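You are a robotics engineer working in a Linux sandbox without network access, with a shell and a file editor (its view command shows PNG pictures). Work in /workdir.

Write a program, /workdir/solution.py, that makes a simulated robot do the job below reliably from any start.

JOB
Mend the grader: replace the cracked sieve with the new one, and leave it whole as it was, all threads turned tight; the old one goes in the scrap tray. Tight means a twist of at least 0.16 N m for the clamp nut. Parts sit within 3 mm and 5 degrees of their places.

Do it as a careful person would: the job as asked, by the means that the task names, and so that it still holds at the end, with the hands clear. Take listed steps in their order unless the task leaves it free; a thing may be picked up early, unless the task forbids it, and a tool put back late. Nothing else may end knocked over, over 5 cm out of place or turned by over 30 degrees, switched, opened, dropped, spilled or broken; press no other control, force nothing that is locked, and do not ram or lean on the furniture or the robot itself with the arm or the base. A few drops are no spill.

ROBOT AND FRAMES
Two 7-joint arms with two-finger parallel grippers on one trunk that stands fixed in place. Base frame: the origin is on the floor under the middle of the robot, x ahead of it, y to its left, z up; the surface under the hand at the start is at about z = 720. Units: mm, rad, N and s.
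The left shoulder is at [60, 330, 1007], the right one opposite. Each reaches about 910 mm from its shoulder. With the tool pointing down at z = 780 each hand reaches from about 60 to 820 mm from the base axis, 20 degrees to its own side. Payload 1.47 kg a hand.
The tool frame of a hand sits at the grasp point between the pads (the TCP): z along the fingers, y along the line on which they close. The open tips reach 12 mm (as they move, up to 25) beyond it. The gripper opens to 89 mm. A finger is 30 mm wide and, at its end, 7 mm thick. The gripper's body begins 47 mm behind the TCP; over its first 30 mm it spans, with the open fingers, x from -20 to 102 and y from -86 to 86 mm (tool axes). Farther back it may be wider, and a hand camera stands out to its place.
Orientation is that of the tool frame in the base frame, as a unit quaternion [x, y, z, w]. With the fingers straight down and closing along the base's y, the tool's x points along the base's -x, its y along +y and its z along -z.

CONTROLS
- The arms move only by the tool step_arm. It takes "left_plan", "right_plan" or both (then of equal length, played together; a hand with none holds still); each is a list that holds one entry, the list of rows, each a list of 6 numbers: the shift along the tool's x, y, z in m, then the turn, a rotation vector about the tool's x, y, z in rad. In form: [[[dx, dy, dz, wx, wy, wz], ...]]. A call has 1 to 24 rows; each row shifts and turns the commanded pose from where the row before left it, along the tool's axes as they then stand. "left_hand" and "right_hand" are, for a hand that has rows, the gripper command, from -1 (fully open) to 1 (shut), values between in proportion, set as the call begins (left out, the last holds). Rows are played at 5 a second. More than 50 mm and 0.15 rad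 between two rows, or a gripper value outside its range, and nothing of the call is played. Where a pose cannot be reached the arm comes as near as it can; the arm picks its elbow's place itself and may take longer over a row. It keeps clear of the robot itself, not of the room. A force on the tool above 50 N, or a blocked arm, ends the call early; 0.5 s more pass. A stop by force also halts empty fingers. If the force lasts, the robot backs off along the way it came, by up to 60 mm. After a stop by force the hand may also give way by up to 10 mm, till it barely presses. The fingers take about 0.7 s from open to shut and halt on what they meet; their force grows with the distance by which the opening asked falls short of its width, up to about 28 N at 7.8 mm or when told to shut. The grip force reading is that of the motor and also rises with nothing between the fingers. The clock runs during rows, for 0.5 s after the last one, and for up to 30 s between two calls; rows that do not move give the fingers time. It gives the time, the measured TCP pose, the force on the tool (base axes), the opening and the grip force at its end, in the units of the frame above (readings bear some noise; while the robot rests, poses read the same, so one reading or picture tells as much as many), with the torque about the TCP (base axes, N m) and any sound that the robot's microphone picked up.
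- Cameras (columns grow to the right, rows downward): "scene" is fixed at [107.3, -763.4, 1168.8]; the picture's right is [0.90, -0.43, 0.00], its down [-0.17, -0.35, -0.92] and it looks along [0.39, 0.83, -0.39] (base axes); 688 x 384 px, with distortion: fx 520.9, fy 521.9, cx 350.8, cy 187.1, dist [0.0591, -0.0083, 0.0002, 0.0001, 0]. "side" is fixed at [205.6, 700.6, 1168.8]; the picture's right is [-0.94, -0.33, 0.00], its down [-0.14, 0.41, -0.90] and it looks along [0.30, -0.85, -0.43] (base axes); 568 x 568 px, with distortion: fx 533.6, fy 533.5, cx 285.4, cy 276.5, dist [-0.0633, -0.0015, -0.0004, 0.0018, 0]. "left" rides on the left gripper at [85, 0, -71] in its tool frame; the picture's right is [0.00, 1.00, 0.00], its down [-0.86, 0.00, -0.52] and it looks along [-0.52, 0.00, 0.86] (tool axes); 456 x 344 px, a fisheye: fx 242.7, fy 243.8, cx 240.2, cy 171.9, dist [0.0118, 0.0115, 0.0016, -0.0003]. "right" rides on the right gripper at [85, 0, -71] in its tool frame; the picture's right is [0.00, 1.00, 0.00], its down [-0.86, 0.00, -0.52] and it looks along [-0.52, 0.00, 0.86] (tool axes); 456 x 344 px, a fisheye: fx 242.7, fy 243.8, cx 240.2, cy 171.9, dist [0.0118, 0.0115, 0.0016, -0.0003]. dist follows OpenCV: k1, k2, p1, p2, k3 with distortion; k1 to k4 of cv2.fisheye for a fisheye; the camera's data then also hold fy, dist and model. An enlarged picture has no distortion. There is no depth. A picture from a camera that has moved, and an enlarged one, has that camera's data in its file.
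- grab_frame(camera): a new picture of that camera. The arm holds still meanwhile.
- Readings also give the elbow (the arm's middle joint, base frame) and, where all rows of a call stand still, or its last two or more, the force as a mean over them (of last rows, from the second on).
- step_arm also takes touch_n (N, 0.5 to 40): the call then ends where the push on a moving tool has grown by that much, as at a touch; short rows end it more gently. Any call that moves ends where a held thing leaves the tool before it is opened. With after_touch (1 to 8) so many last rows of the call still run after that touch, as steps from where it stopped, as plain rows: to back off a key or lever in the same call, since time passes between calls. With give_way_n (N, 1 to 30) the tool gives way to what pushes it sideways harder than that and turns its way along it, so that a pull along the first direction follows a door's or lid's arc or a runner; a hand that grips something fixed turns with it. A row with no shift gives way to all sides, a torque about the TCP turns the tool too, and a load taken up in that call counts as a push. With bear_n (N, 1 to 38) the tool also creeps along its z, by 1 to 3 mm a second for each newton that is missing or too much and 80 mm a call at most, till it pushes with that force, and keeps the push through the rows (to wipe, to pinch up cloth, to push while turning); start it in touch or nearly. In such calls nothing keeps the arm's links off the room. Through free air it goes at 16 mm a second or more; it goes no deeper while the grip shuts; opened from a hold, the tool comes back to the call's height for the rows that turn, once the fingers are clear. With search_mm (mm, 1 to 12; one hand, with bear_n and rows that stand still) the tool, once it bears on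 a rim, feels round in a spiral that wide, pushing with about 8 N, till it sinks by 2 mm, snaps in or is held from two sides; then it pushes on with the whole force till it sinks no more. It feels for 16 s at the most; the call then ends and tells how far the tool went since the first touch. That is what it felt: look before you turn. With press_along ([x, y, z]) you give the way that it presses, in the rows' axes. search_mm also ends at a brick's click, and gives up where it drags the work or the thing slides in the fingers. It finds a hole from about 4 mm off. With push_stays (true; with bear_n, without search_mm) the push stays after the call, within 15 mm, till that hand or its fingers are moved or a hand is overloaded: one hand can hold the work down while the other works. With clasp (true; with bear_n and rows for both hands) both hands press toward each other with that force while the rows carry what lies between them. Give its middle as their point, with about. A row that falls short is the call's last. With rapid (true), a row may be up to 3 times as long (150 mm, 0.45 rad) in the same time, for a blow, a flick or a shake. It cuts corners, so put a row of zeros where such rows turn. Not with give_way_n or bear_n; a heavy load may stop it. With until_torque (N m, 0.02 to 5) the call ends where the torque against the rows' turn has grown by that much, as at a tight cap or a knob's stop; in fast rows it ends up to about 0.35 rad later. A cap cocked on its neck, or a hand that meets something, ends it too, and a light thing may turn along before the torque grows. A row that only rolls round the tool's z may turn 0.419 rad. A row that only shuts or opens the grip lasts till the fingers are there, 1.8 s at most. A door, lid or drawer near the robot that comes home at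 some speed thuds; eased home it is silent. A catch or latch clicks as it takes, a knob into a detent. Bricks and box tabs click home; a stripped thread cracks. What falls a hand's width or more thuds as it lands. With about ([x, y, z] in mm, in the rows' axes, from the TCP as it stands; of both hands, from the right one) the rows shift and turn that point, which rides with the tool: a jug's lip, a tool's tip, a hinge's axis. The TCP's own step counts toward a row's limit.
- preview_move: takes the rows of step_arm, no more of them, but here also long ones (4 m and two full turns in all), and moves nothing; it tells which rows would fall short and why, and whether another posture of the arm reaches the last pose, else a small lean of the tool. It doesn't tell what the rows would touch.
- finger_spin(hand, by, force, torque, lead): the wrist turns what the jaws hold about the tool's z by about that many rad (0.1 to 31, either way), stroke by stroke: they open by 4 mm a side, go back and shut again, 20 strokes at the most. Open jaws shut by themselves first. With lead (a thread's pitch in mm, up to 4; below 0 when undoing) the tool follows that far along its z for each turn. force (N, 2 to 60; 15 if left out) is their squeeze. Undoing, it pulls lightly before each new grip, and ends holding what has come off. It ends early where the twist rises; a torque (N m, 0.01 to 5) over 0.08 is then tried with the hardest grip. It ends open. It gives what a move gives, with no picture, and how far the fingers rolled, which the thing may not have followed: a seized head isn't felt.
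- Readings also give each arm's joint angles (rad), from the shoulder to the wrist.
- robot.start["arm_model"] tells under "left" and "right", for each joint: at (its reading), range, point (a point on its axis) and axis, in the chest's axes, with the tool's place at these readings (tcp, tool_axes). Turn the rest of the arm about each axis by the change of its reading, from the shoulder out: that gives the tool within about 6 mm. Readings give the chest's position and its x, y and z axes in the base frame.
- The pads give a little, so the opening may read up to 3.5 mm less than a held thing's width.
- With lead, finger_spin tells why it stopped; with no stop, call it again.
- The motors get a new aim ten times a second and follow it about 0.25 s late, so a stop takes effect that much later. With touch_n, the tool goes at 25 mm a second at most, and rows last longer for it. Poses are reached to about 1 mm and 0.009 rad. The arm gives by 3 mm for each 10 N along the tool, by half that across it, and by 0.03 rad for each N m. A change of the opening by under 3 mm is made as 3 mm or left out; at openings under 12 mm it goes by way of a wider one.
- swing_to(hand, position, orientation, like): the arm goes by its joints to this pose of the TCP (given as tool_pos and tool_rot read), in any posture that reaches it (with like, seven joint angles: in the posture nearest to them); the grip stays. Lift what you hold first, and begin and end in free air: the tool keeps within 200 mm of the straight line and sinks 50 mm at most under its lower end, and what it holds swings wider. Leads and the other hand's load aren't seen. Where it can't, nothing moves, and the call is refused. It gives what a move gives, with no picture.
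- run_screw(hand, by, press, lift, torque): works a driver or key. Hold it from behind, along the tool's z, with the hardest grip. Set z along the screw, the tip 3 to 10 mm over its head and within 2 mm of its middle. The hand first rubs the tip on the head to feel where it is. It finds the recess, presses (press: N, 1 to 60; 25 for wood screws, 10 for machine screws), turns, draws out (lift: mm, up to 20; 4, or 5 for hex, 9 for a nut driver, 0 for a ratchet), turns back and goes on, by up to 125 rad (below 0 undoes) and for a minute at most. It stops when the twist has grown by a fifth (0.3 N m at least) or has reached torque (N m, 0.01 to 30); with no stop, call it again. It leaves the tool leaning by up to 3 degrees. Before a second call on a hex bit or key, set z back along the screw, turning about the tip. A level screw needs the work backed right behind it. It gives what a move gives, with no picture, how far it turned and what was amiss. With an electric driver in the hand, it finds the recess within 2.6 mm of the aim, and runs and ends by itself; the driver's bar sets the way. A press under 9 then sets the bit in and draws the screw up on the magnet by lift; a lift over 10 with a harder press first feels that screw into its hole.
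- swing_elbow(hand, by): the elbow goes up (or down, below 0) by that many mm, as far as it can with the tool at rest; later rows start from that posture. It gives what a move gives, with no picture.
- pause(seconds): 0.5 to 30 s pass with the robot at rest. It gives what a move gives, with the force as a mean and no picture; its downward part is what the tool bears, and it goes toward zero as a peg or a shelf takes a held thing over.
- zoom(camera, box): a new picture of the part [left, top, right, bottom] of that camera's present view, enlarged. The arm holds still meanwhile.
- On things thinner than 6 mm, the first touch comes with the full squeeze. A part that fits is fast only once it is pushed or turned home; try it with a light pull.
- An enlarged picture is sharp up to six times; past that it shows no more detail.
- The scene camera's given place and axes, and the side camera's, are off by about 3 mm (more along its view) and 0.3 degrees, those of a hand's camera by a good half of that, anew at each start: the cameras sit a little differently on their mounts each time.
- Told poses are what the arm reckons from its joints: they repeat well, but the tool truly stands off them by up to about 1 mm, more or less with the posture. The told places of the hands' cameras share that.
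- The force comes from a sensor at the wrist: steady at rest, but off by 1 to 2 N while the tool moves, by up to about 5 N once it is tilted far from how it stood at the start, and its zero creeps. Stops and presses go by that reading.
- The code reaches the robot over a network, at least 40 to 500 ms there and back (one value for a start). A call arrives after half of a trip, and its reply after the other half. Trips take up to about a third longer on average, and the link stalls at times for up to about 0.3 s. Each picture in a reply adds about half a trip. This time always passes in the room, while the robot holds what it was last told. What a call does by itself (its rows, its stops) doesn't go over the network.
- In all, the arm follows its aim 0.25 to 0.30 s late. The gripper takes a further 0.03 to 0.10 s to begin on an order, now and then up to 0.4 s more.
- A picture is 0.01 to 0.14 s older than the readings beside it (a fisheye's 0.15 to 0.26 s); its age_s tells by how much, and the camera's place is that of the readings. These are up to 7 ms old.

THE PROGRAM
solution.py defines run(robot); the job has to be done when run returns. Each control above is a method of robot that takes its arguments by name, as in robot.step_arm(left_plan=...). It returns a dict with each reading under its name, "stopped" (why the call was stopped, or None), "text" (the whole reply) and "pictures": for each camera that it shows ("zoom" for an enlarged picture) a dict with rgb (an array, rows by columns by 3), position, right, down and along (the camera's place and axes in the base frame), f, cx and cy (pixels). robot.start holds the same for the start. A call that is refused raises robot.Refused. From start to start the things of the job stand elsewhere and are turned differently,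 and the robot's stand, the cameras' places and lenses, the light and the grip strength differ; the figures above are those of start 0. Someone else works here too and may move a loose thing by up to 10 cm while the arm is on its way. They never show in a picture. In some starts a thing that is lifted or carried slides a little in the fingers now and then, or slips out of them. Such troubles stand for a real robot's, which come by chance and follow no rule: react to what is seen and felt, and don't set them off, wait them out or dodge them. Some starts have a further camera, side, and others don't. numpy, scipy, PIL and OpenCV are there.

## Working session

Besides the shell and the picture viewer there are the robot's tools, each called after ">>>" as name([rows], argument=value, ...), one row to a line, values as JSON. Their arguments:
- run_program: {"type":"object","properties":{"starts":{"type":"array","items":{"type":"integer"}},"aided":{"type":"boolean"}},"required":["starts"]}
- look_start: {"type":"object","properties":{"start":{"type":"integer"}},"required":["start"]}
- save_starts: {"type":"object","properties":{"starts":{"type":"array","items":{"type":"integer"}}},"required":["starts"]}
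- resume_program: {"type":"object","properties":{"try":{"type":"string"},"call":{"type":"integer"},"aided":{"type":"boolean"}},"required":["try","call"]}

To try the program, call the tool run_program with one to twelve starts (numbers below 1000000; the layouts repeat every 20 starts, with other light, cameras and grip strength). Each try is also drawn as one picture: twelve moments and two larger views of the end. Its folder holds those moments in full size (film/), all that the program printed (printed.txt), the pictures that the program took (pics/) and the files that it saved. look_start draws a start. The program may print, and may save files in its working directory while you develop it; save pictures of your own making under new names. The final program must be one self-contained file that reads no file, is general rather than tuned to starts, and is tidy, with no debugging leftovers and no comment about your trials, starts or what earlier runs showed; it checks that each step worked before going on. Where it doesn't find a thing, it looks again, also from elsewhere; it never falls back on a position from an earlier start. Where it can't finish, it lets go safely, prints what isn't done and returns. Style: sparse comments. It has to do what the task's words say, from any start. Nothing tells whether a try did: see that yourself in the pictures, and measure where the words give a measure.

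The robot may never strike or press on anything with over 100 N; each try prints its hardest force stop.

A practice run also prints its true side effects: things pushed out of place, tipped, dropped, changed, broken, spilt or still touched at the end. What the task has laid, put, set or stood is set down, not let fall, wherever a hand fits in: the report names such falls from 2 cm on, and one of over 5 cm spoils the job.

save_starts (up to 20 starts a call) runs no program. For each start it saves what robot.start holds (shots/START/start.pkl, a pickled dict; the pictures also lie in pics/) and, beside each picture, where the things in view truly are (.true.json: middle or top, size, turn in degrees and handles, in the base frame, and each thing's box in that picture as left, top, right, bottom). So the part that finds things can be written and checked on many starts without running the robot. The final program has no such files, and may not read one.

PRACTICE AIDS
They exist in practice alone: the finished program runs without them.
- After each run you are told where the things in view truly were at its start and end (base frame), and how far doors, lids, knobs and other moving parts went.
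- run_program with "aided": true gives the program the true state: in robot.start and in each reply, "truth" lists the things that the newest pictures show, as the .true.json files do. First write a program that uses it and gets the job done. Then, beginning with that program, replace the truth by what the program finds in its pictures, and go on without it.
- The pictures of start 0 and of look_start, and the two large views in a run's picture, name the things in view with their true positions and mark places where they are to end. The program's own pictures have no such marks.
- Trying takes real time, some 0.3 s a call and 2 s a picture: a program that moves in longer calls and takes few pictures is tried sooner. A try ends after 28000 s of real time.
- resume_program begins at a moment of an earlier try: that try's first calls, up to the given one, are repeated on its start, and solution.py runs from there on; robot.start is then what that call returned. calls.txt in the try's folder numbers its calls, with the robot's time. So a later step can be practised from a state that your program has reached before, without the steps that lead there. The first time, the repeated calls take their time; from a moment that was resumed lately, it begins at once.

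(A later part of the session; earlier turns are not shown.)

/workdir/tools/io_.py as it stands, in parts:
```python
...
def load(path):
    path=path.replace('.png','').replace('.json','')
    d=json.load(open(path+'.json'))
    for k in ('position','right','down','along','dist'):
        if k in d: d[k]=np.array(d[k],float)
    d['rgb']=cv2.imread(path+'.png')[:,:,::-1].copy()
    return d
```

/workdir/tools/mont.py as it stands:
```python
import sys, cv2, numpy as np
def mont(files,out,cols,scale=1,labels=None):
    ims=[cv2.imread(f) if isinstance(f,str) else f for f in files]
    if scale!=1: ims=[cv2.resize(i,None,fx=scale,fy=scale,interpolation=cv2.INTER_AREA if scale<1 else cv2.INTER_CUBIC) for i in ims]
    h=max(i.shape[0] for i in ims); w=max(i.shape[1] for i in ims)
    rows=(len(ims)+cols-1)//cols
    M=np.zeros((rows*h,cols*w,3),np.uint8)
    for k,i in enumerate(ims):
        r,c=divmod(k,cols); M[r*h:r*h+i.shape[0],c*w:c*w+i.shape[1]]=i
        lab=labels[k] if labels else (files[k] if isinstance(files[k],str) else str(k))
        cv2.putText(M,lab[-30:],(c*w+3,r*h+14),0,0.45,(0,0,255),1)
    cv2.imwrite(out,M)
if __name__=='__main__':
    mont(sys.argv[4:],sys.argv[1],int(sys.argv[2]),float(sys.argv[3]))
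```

View /workdir/view/a.png

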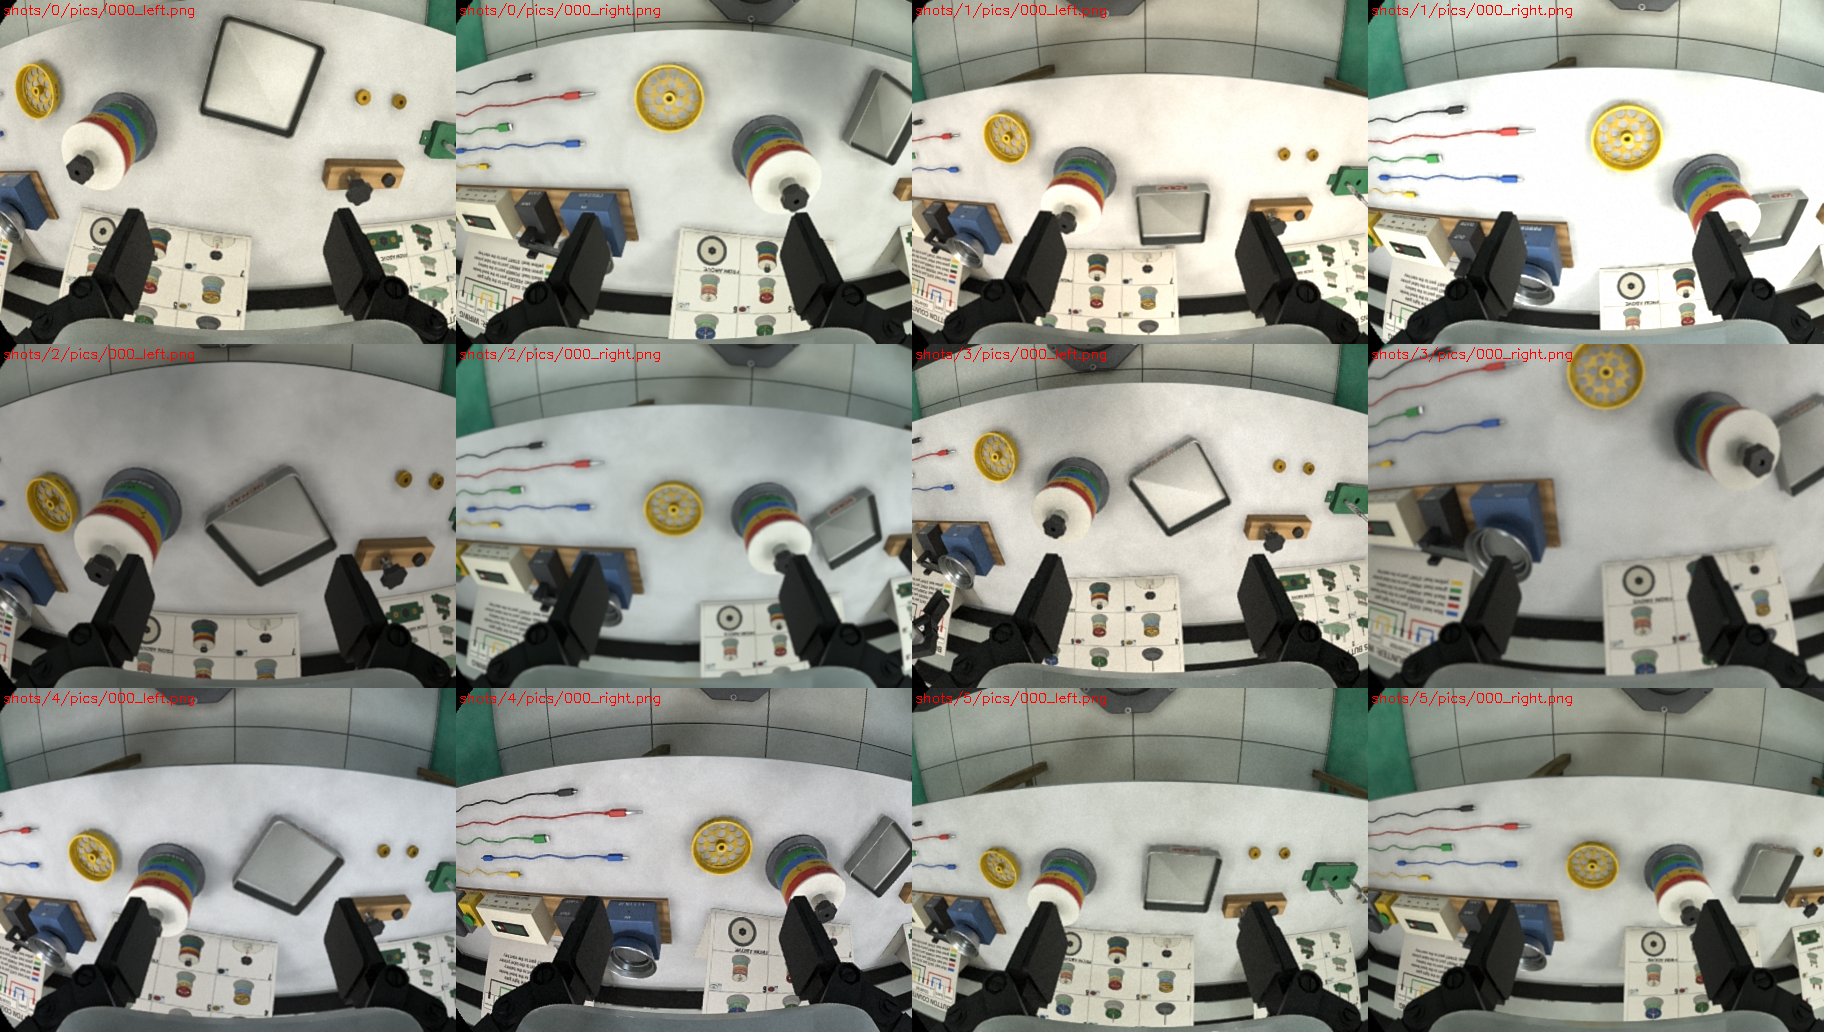

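```bash
cd /workdir && cut -c1-220 runs/012_start0/printed.txt | head -70; grep -n zoom runs/006_start0/calls.txt | tail -4 | cut -c1-200; cat $(ls runs/006_start0/pics/*zoom.json | tail -1); python -c "
import cv2,glob
for f in sorted(glob.glob('runs/00[568]*/pics/*zoom.png')): print(f,cv2.imread(f).shape)"
```

```text
grip t 547.5 p [650.8, -56.7, 751.7] yaw -28.6 F [-0.2, -0.4, 0.2] T [0.1, -0.05, -0.01] o 18.9 g 27.9 j7 -2.112 stop None
   truth [('red sieve', [650.0, -56.0, 734.0], -95.0, 0), ('grader base', [507.0, -100.0, 795.0], -90.0, 0)]
over t 552.8 p [506.8, -99.0, 909.8] yaw -28.6 F [0.1, -0.3, -0.8] T [0.05, 0.01, -0.01] o 18.9 g 27.6 j7 -2.122 stop None
   truth [('red sieve', [506.0, -99.0, 892.0], -95.0, 0), ('grader base', [507.0, -100.0, 795.0], -90.0, 0)]
touch t 556.0 p [507.2, -99.4, 891.0] yaw -28.6 F [-0.1, -0.1, -0.9] T [0.03, -0.01, 0.0] o 18.9 g 28.2 j7 -2.115 stop None
search t 569.5 p [507.5, -99.7, 839.1] yaw -29.1 F [-0.2, -0.3, -1.2] T [0.06, -0.03, -0.01] o 18.4 g 27.8 j7 -2.086 stop stopped in row 3 (right 
     ['the right tool went since the first touch: [0.0, 0.0, -1.5]', 'stops so far: 1, the hardest at 50 N', 'stopped in row 3 (right hand): the force on the tool passed its limit at 50 N (the readings are from after the
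   truth [('red sieve', [507.0, -99.0, 823.0], -96.0, 0), ('grader base', [507.0, -100.0, 795.0], -90.0, 0)]
released t 571.7 p [507.6, -99.8, 839.2] yaw -29.2 F [-0.2, -0.3, -0.6] T [0.06, -0.02, -0.02] o 32.0 g 0.1 j7 -2.086 stop None
     ['stops so far: 1, the hardest at 50 N']
   truth [('red sieve', [507.0, -99.0, 822.0], -96.0, 0), ('grader base', [507.0, -100.0, 795.0], -90.0, 0)]
grip t 581.3 p [589.1, -249.6, 756.4] yaw -28.7 F [0.3, -0.5, -0.1] T [0.07, 0.08, -0.02] o 29.6 g 27.7 j7 -2.395 stop None
     ['stops so far: 1, the hardest at 50 N']
   truth [('grader lid', [589.0, -249.0, 734.0], -90.0, 0), ('grader base', [507.0, -100.0, 795.0], -90.0, 0)]
over t 585.2 p [506.5, -101.0, 910.9] yaw -28.7 F [0.4, -0.6, -0.6] T [0.11, 0.05, -0.01] o 29.6 g 28.3 j7 -2.112 stop None
     ['stops so far: 1, the hardest at 50 N']
   truth [('grader lid', [506.0, -100.0, 889.0], -90.0, 0), ('grader base', [507.0, -100.0, 795.0], -90.0, 0)]
touch t 588.0 p [507.2, -100.2, 896.5] yaw -28.7 F [0.2, -0.1, -0.4] T [0.04, 0.03, -0.01] o 29.6 g 28.0 j7 -2.105 stop None
     ['stops so far: 1, the hardest at 50 N']
search t 608.3 p [506.0, -100.4, 865.9] yaw -27.4 F [2.5, 1.4, -0.4] T [0.04, 0.04, -0.01] o 28.8 g 28.0 j7 -2.107 stop None
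     ['the right tool went since the first touch: [-1.3, -0.6, -0.2]', 'stops so far: 1, the hardest at 50 N']
   truth [('grader lid', [506.0, -100.0, 844.0], -101.0, 0), ('grader base', [507.0, -100.0, 795.0], -90.0, 0)]
released t 610.6 p [505.6, -100.7, 865.8] yaw -27.4 F [0.3, -0.4, 0.0] T [0.07, 0.06, -0.01] o 41.9 g 0.0 j7 -2.108 stop None
     ['stops so far: 1, the hardest at 50 N']
   truth [('grader lid', [506.0, -100.0, 844.0], -100.0, 0), ('grader base', [507.0, -100.0, 795.0], -90.0, 0)]
grip t 619.3 p [382.0, -99.3, 745.9] yaw -28.4 F [0.4, -0.7, -0.3] T [0.11, 0.06, 0.0] o 40.0 g 27.8 j7 -1.848 stop None
     ['stops so far: 1, the hardest at 50 N']
   truth [('clamp nut', [382.0, -99.0, 730.0], 91.0, 0), ('grader base', [507.0, -100.0, 795.0], -90.0, 0)]
over t 624.1 p [506.5, -99.8, 909.8] yaw -28.8 F [0.4, -0.6, -0.6] T [0.11, 0.06, -0.01] o 40.0 g 27.8 j7 -2.11 stop None
     ['stops so far: 1, the hardest at 50 N']
   truth [('clamp nut', [507.0, -100.0, 894.0], 91.0, 0), ('grader base', [507.0, -100.0, 795.0], -90.0, 0)]
touch t 627.4 p [506.6, -100.3, 891.9] yaw -28.9 F [0.5, -0.3, 0.1] T [0.0, 0.07, -0.01] o 40.0 g 27.5 j7 -2.101 stop stopped in row 11 (right
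     ['stops so far: 1, the hardest at 50 N']
nut on post t 627.4 p [506.6, -100.3, 891.9] yaw -28.9 F [0.5, -0.3, 0.1] T [0.0, 0.07, -0.01] o 40.0 g 27.5 j7 -2.101 stop stopped in row 11 (right
     ['stops so far: 1, the hardest at 50 N']
   truth [('clamp nut', [507.0, -100.0, 876.0], 91.0, 0), ('grader base', [507.0, -100.0, 795.0], -90.0, 0)]
136:136 388.7 s zoom
140:140 393.4 s zoom
144:144 398.1 s zoom
148:148 403.1 s zoom
{"position": [450.5, -291.8, 897.1], "right": [-0.2894, -0.9572, 0.0062], "down": [-0.8191, 0.251, 0.5159], "along": [-0.4953, 0.1443, -0.8566], "f": 418.3, "cx": 230.9, "cy": 374.4, "age_s": 0.192}runs/005_start0/pics/044_zoom.png (456, 456, 3)
runs/005_start0/pics/079_zoom.png (456, 456, 3)
runs/005_start0/pics/084_zoom.png (456, 456, 3)
runs/005_start0/pics/102_zoom.png (456, 456, 3)
runs/005_start0/pics/107_zoom.png (568, 568, 3)
runs/005_start0/pics/109_zoom.png (382, 688, 3)
runs/006_start0/pics/110_zoom.png (382, 688, 3)
runs/006_start0/pics/156_zoom.png (456, 456, 3)
runs/006_start0/pics/160_zoom.png (456, 456, 3)
runs/006_start0/pics/164_zoom.png (456, 456, 3)
runs/006_start0/pics/169_zoom.png (456, 456, 3)
runs/008_start0/pics/250_zoom.png (456, 456, 3)
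runs/008_start0/pics/255_zoom.png (456, 456, 3)
runs/008_start0/pics/275_zoom.png (456, 456, 3)
runs/008_start0/pics/280_zoom.png (456, 456, 3)
runs/008_start0/pics/299_zoom.png (456, 456, 3)
runs/008_start0/pics/304_zoom.png (456, 456, 3)
```

```bash
cd /workdir && cat > tools/truth.py <<'EOF'
import json,glob,pickle,numpy as np
def truth(s):
    th={}
    for f in glob.glob(f'/workdir/shots/{s}/pics/*.true.json'):
        for t in json.load(open(f))['things']:
            if 'centre' in t: th[t['name']]=t
    return th
def start(s): return pickle.load(open(f'/workdir/shots/{s}/start.pkl','rb'))
EOF
python - <<'EOF'
import sys; sys.path[:0]=['tools','src']
from truth import *
from a_vision import rot,rotvec
from scipy.optimize import least_squares
for s in range(20):
    t=truth(s); g=np.array(t['grader base']['centre'][:2]); n=np.array(t['new sieve']['centre'][:2]); tr=np.array(t['scrap tray']['centre'][:2])
    d=lambda p,y:int(np.hypot(p[0]-60,p[1]-y))
    print(s,g,'L',d(g,330),'R',d(g,-330),'new',n-g,'L',d(n,330),'R',d(n,-330),'tray',tr-g,'L',d(tr,330),'R',d(tr,-330))
st=start(0); m=st['arm_model']['right']; print(json.dumps(m,default=lambda o:np.round(o,3).tolist())[:1800])
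EOF
```

```text
0 [ 507. -100.] L 620 R 502 new [-100. -179.] L 700 R 350 tray [-83. 249.] L 406 R 601Traceback (most recent call last):
  File "<stdin>", line 6, in <module>
KeyError: 'scrap tray'
```

```bash
cd /workdir && python - <<'EOF'
import sys; sys.path[:0]=['tools','src']
from truth import *
from a_vision import rot,rotvec
from scipy.optimize import least_squares
for s in range(20):
    t=truth(s); g=np.array(t['grader base']['centre'][:2]); n=np.array(t['new sieve']['centre'][:2]); tr=np.array(t['scrap tray']['centre'][:2]) if 'scrap tray' in t else g*np.nan
    d=lambda p,y:np.round(np.hypot(p[0]-60,p[1]-y))
    print(s,g,'L',d(g,330),'R',d(g,-330),'new',n-g,'L',d(n,330),'R',d(n,-330),'tray',tr-g,'L',d(tr,330),'R',d(tr,-330))
st=start(0); m=st['arm_model']['right']; print(json.dumps(m,default=lambda o:np.round(o,3).tolist())[:1800]); print([k for k in st if k not in('pictures','text','arm_model')])
print({k:v for k,v in st['pictures']['right'].items() if k!='rgb'})
EOF
python tools/mont.py view/a.png 4 1 runs/008_start0/pics/{299,304,275,280}_zoom.png runs/012_start0/pics/{288,301,304,317}_right.png
```

```text
0 [ 507. -100.] L 620.0 R 503.0 new [-100. -179.] L 701.0 R 351.0 tray [-83. 249.] L 407.0 R 602.0
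1 [607.  50.] L 614.0 R 666.0 new [-101. -161.] L 627.0 R 497.0 tray [nan nan] L nan R nan
2 [ 557. -100.] L 657.0 R 548.0 new [ -18. -183.] L 778.0 R 481.0 tray [ 37. 214.] L 576.0 R 694.0
3 [507. 100.] L 503.0 R 620.0 new [ -87. -180.] L 546.0 R 438.0 tray [ -2. 217.] L 445.0 R 785.0
4 [607.  50.] L 614.0 R 666.0 new [ -47. -166.] L 670.0 R 544.0 tray [-21. 228.] L 529.0 R 804.0Traceback (most recent call last):
  File "<stdin>", line 6, in <module>
KeyError: 'grader base'
```

View /workdir/view/a.png

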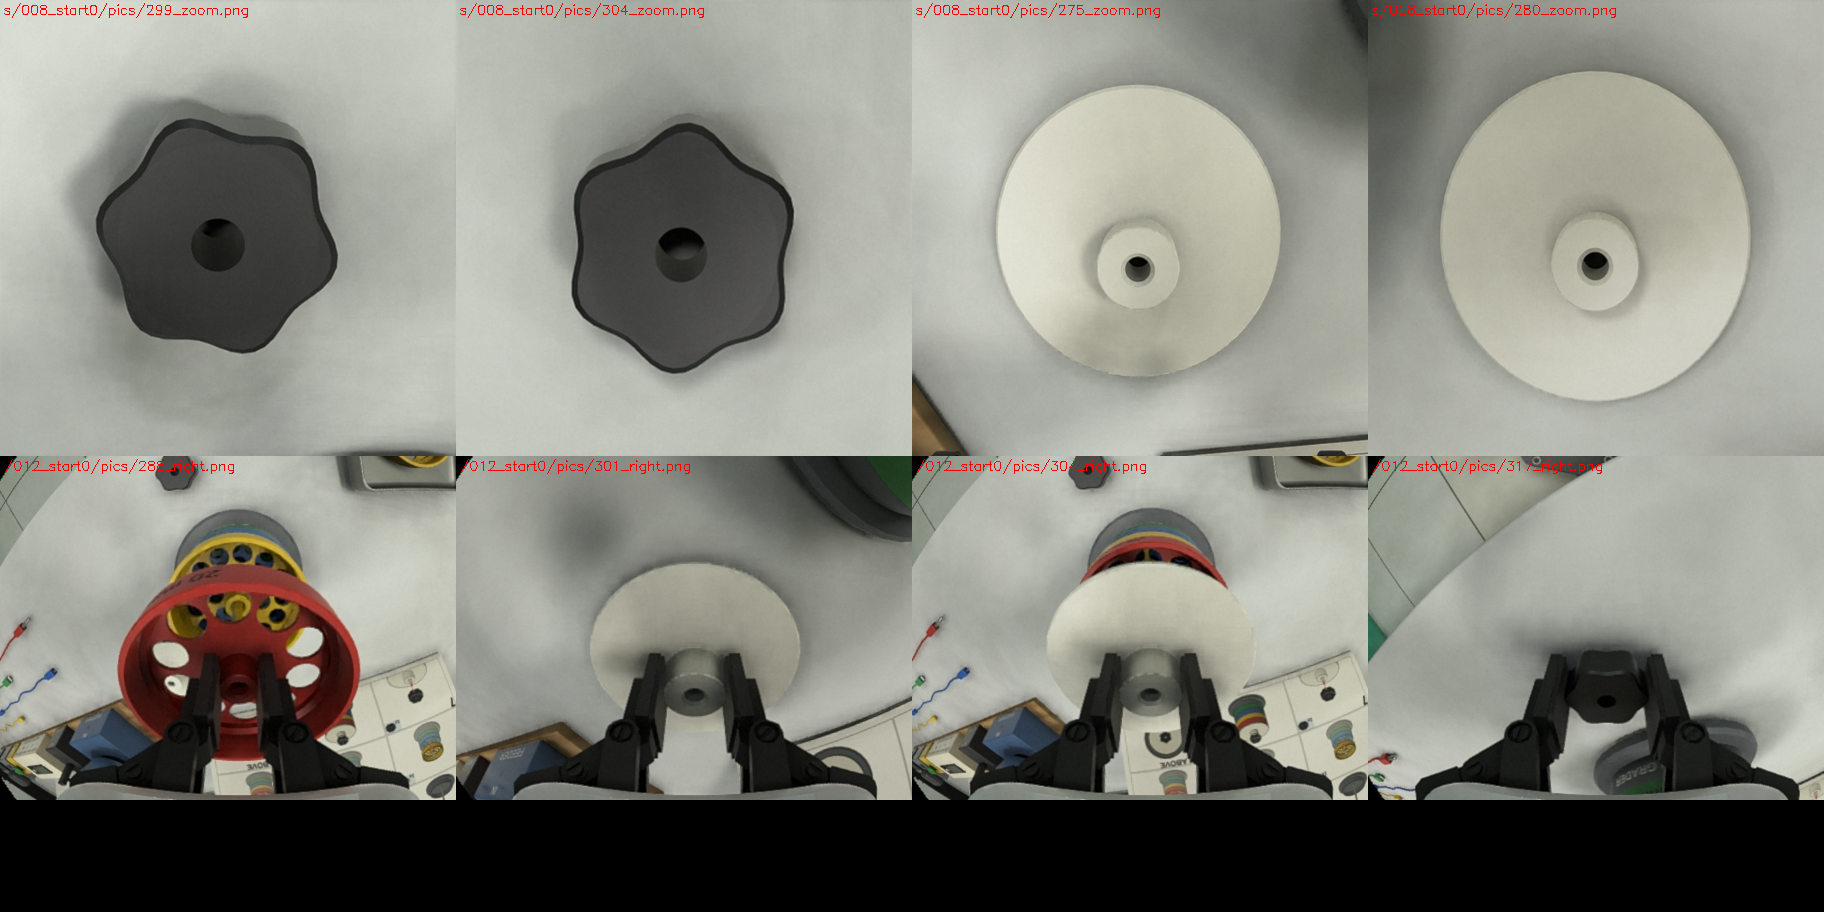

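```bash
cd /workdir && cat > tools/truth.py <<'EOF'
import json,glob,pickle,numpy as np
def truth(s):
    th={}
    for f in glob.glob(f'/workdir/shots/{s}/pics/*.true.json'):
        for t in json.load(open(f))['things']:
            if 'centre' in t: th[t['name']]=t
    return th
def start(s): return pickle.load(open(f'/workdir/shots/{s}/start.pkl','rb'))
def xy(t,*names):
    for n in names:
        if n in t: return np.array(t[n]['centre'][:2],float)
    return np.array([np.nan]*2)
EOF
python - <<'EOF'
import sys; sys.path[:0]=['tools','src']
from truth import *
for s in range(20):
    t=truth(s); g=xy(t,'grader base','clamp nut','red sieve','grader lid'); n=xy(t,'new sieve'); tr=xy(t,'scrap tray')
    d=lambda p,y:np.round(np.hypot(p[0]-60,p[1]-y))
    print(s,g,'L',d(g,330),'R',d(g,-330),'new',n-g,'L',d(n,330),'R',d(n,-330),'tray',tr-g,'L',d(tr,330),'R',d(tr,-330))
st=start(0); m=st['arm_model']['right']; print(json.dumps(m,default=lambda o:np.round(o,3).tolist())[:1800]); print([k for k in st if k not in('pictures','text','arm_model')])
print({k:v for k,v in st['pictures']['right'].items() if k!='rgb'})
EOF
```

```text
0 [ 507. -100.] L 620.0 R 503.0 new [-100. -179.] L 701.0 R 351.0 tray [-83. 249.] L 407.0 R 602.0
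1 [607.  50.] L 614.0 R 666.0 new [-101. -161.] L 627.0 R 497.0 tray [nan nan] L nan R nan
2 [ 557. -100.] L 657.0 R 548.0 new [ -18. -183.] L 778.0 R 481.0 tray [ 37. 214.] L 576.0 R 694.0
3 [507. 100.] L 503.0 R 620.0 new [ -87. -180.] L 546.0 R 438.0 tray [ -2. 217.] L 445.0 R 785.0
4 [607.  50.] L 614.0 R 666.0 new [ -47. -166.] L 670.0 R 544.0 tray [-21. 228.] L 529.0 R 804.0
5 [ 607. -100.] L 696.0 R 593.0 new [ -21. -185.] L 809.0 R 528.0 tray [nan nan] L nan R nan
6 [557. -50.] L 626.0 R 570.0 new [ -31. -198.] L 742.0 R 473.0 tray [-77. 247.] L 441.0 R 674.0
7 [507.   0.] L 556.0 R 556.0 new [  36. -207.] L 722.0 R 498.0 tray [112. 234.] L 567.0 R 794.0
8 [507.  50.] L 527.0 R 587.0 new [   6. -192.] L 654.0 R 490.0 tray [ 29. 238.] L 478.0 R 780.0
9 [607. -50.] L 666.0 R 614.0 new [ -79. -186.] L 734.0 R 477.0 tray [ 47. 244.] L 609.0 R 792.0
10 [507.  50.] L 527.0 R 587.0 new [   1. -213.] L 666.0 R 478.0 tray [-10. 244.] L 438.0 R 762.0
11 [507.   0.] L 556.0 R 556.0 new [ -69. -189.] L 642.0 R 403.0 tray [ 53. 235.] L 509.0 R 754.0
12 [ 507. -100.] L 620.0 R 503.0 new [  11. -216.] L 792.0 R 458.0 tray [-45. 212.] L 457.0 R 597.0
13 [557.   0.] L 597.0 R 597.0 new [ -91. -209.] L 675.0 R 424.0 tray [-51. 197.] L 465.0 R 690.0
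14 [507. -50.] L 587.0 R 527.0 new [ -24. -209.] L 725.0 R 429.0 tray [ 69. 180.] L 553.0 R 691.0
15 [ 557. -100.] L 657.0 R 548.0 new [ -47. -198.] L 773.0 R 451.0 tray [-18. 241.] L 515.0 R 672.0
16 [507. -50.] L 587.0 R 527.0 new [  88. -181.] L 775.0 R 544.0 tray [ 12. 237.] L 481.0 R 691.0
17 [ 607. -100.] L 696.0 R 593.0 new [   3. -200.] L 836.0 R 551.0 tray [-47. 270.] L 525.0 R 707.0
18 [557. -50.] L 626.0 R 570.0 new [ -15. -189.] L 746.0 R 491.0 tray [nan nan] L nan R nan
19 [507. -50.] L 587.0 R 527.0 new [ -67. -178.] L 675.0 R 393.0 tray [-80. 177.] L 419.0 R 586.0
{"at": [1.32523, -0.68452, -0.76707, 2.19004, -0.45483, 1.49295, -2.42199], "range": [[-3.05433, 3.05433], [-2.02458, 2.05949], [-3.05433, 3.05433], [-0.05236, 3.15905], [-3.05433, 3.05433], [-1.65806, 3.10669], [-3.05433, 3.05433]], "point": [[60.0, -330.0, 0.0], [60.0, -330.0, 0.0], [14.9, -509.7, 227.0], [57.4, -490.2, 250.9], [340.2, -286.4, 293.2], [340.2, -286.4, 293.2], [397.1, -236.1, 196.1]], "axis": [[0.0, 0.0, 1.0], [-0.97, 0.2432, 0.0], [-0.1538, -0.6133, 0.7748], [-0.5676, 0.6966, 0.4388], [0.7479, 0.6591, -0.0791], [-0.6611, 0.7503, 0.001], [-0.0017, -0.0001, -1.0]], "slides": [false, false, false, false, false, false, false], "tcp": [396.9, -236.2, 46.3], "tool_axes": [[-1.0, -0.0026, 0.0017], [-0.0026, 1.0, -0.0001], [-0.0017, -0.0001, -1.0]]}
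['stopped', 't', 'left_tool_pos', 'left_tool_rot', 'left_wrist_force', 'left_wrist_torque', 'left_opening', 'left_grasp_force', 'left_joint angles', 'left_elbow', 'right_tool_pos', 'right_tool_rot', 'right_wrist_force', 'right_wrist_torque', 'right_opening', 'right_grasp_force', 'right_joint angles', 'right_elbow', 'chest position', 'chest axes']
{'position': array([ 312. , -237. , 1123.4]), 'right': array([-0.0021,  1.    , -0.0014]), 'down': array([0.8565, 0.0025, 0.5162]), 'along': array([ 5.162e-01, -1.000e-04, -8.565e-01]), 'f': 242.7, 'cx': 240.2, 'cy': 171.9, 'fy': 243.8, 'dist': array([ 0.0118,  0.0115,  0.0016, -0.0003]), 'model': 'fisheye', 'age_s': 0.21}
```

```bash
cd /workdir && df -h . | tail -1; ls runs/013_start0 runs/015_start0; cut -c1-200 runs/013_start0/printed.txt | grep -v "stops so far" | head -50
```

```text
/dev/vda        252G  1.6G   80G   2% /
runs/013_start0:
calls.txt
film
film.png
pics
printed.txt
solution.py

runs/015_start0:
calls.txt
film
film.png
pics
printed.txt
solution.py
stroke t 635.0 p [506.5, -99.1, 891.0] yaw 33.4 F [-0.7, 0.7, -0.5] T [0.11, 0.08, -0.01] o 40.0 g 28.3 j7 3.016 stop None
   truth [('clamp nut', [507.0, -100.0, 875.0], 153.0, 0), ('grader base', [507.0, -100.0, 795.0], -90.0, 0)]
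regrip t 642.8 p [507.3, -100.4, 891.0] yaw -28.8 F [0.2, -0.4, -0.4] T [0.07, 0.01, 0.0] o 40.0 g 27.1 j7 -2.093 stop None
stroke t 646.6 p [507.3, -98.9, 890.0] yaw 33.2 F [-1.1, 1.8, 1.7] T [0.07, 0.05, 0.02] o 40.0 g 27.3 j7 3.021 stop None
   truth [('clamp nut', [507.0, -100.0, 874.0], -145.0, 0), ('grader base', [507.0, -100.0, 795.0], -90.0, 0)]
regrip t 653.1 p [507.6, -100.6, 889.1] yaw -28.6 F [0.1, -0.5, -0.2] T [0.07, 0.01, 0.0] o 39.7 g 27.5 j7 -2.089 stop None
stroke t 658.5 p [507.5, -98.5, 887.9] yaw 33.2 F [1.3, 2.4, -0.2] T [0.07, 0.07, 0.02] o 39.7 g 28.0 j7 3.025 stop None
   truth [('clamp nut', [507.0, -100.0, 873.0], -83.0, 0), ('grader base', [507.0, -100.0, 795.0], -90.0, 0)]
regrip t 665.4 p [506.8, -100.1, 888.0] yaw -28.5 F [0.8, -0.2, -0.3] T [0.06, 0.1, 0.01] o 39.7 g 27.4 j7 -2.089 stop None
stroke t 669.3 p [506.8, -99.0, 886.8] yaw 33.4 F [-0.5, 2.0, -0.3] T [0.09, 0.04, 0.03] o 39.7 g 28.4 j7 3.021 stop None
   truth [('clamp nut', [507.0, -100.0, 872.0], -21.0, 0), ('grader base', [507.0, -100.0, 795.0], -90.0, 0)]
regrip t 676.0 p [507.6, -100.6, 886.6] yaw -28.6 F [0.2, 0.0, -0.4] T [0.07, 0.0, -0.01] o 39.7 g 27.8 j7 -2.087 stop None
stroke t 681.9 p [507.6, -98.5, 885.6] yaw 33.4 F [1.8, 2.9, -0.1] T [0.03, 0.03, 0.02] o 39.7 g 27.7 j7 3.021 stop None
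   truth [('clamp nut', [507.0, -100.0, 871.0], 41.0, 0), ('grader base', [507.0, -100.0, 795.0], -90.0, 0)]
regrip t 688.8 p [507.1, -100.2, 885.7] yaw -28.5 F [0.1, -0.3, -0.6] T [0.06, 0.0, 0.0] o 39.2 g 27.8 j7 -2.08 stop None
stroke t 694.2 p [507.1, -98.8, 884.8] yaw 33.4 F [-1.1, 1.8, 1.8] T [0.08, -0.02, 0.03] o 39.2 g 28.2 j7 3.021 stop None
   truth [('clamp nut', [507.0, -100.0, 870.0], 103.0, 0), ('grader base', [507.0, -100.0, 795.0], -90.0, 0)]
regrip t 700.6 p [506.8, -100.2, 883.9] yaw -28.8 F [0.3, -0.4, 0.0] T [0.17, 0.02, -0.03] o 38.7 g 27.9 j7 -2.079 stop None
stroke t 705.3 p [506.7, -99.0, 882.7] yaw 33.2 F [-0.1, 2.3, -0.2] T [0.06, 0.06, 0.03] o 38.7 g 27.8 j7 3.018 stop None
   truth [('clamp nut', [507.0, -100.0, 869.0], 165.0, 0), ('grader base', [507.0, -100.0, 795.0], -90.0, 0)]
regrip t 711.8 p [507.4, -100.4, 882.4] yaw -28.7 F [-0.3, -1.4, 0.2] T [0.07, 0.04, -0.01] o 38.7 g 28.3 j7 -2.077 stop None
tight t 713.7 p [507.4, -100.5, 882.4] yaw -31.9 F [-0.1, -0.9, 0.1] T [0.08, -0.01, 0.03] o 38.7 g 28.4 j7 -2.023 stop None
   truth [('clamp nut', [507.0, -100.0, 869.0], 162.0, 0), ('grader base', [507.0, -100.0, 795.0], -90.0, 0)]
tight t 716.0 p [507.3, -100.5, 882.4] yaw -35.3 F [-0.1, -0.8, -0.2] T [0.08, -0.01, 0.01] o 38.7 g 27.7 j7 -1.965 stop None
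   truth [('clamp nut', [507.0, -100.0, 869.0], 159.0, 0), ('grader base', [507.0, -100.0, 795.0], -90.0, 0)]
tight t 718.2 p [507.2, -100.6, 882.4] yaw -39.2 F [0.2, -0.6, -0.3] T [0.09, 0.06, 0.02] o 38.7 g 28.1 j7 -1.902 stop None
   truth [('clamp nut', [507.0, -100.0, 869.0], 155.0, 0), ('grader base', [507.0, -100.0, 795.0], -90.0, 0)]
tight t 720.5 p [507.2, -100.7, 882.4] yaw -42.5 F [-0.1, -0.6, -0.5] T [0.09, 0.02, 0.01] o 38.7 g 27.9 j7 -1.845 stop None
   truth [('clamp nut', [507.0, -100.0, 869.0], 151.0, 0), ('grader base', [507.0, -100.0, 795.0], -90.0, 0)]
tight t 722.8 p [507.1, -100.7, 882.4] yaw -45.9 F [-1.9, -2.7, 0.7] T [0.11, -0.02, 0.03] o 38.7 g 28.1 j7 -1.785 stop None
   truth [('clamp nut', [507.0, -100.0, 869.0], 148.0, 0), ('grader base', [507.0, -100.0, 795.0], -90.0, 0)]
tight t 725.0 p [507.1, -100.8, 882.4] yaw -49.3 F [-2.0, -3.1, 0.7] T [0.14, -0.05, 0.03] o 38.7 g 27.9 j7 -1.728 stop None
   truth [('clamp nut', [507.0, -100.0, 869.0], 145.0, 0), ('grader base', [507.0, -100.0, 795.0], -90.0, 0)]
tight t 727.3 p [507.0, -100.9, 882.4] yaw -52.4 F [-1.7, -3.2, 0.5] T [0.12, -0.02, 0.03] o 38.7 g 28.6 j7 -1.674 stop None
   truth [('clamp nut', [507.0, -100.0, 869.0], 142.0, 0), ('grader base', [507.0, -100.0, 795.0], -90.0, 0)]
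tight t 729.6 p [506.9, -100.9, 882.3] yaw -56.1 F [-1.8, -3.2, 0.8] T [0.16, -0.02, 0.03] o 38.7 g 27.6 j7 -1.611 stop None
   truth [('clamp nut', [507.0, -100.0, 869.0], 138.0, 0), ('grader base', [507.0, -100.0, 795.0], -90.0, 0)]
tight t 731.9 p [506.7, -101.1, 882.5] yaw -59.6 F [-1.8, -2.8, 0.9] T [0.13, -0.03, 0.03] o 38.7 g 27.9 j7 -1.552 stop None
   truth [('clamp nut', [507.0, -100.0, 869.0], 134.0, 0), ('grader base', [507.0, -100.0, 795.0], -90.0, 0)]
tight t 734.1 p [506.6, -101.1, 882.5] yaw -63.0 F [-1.7, -2.7, 0.9] T [0.12, 0.01, 0.03] o 38.7 g 27.8 j7 -1.494 stop None
   truth [('clamp nut', [507.0, -100.0, 869.0], 131.0, 0), ('grader base', [507.0, -100.0, 795.0], -90.0, 0)]
```

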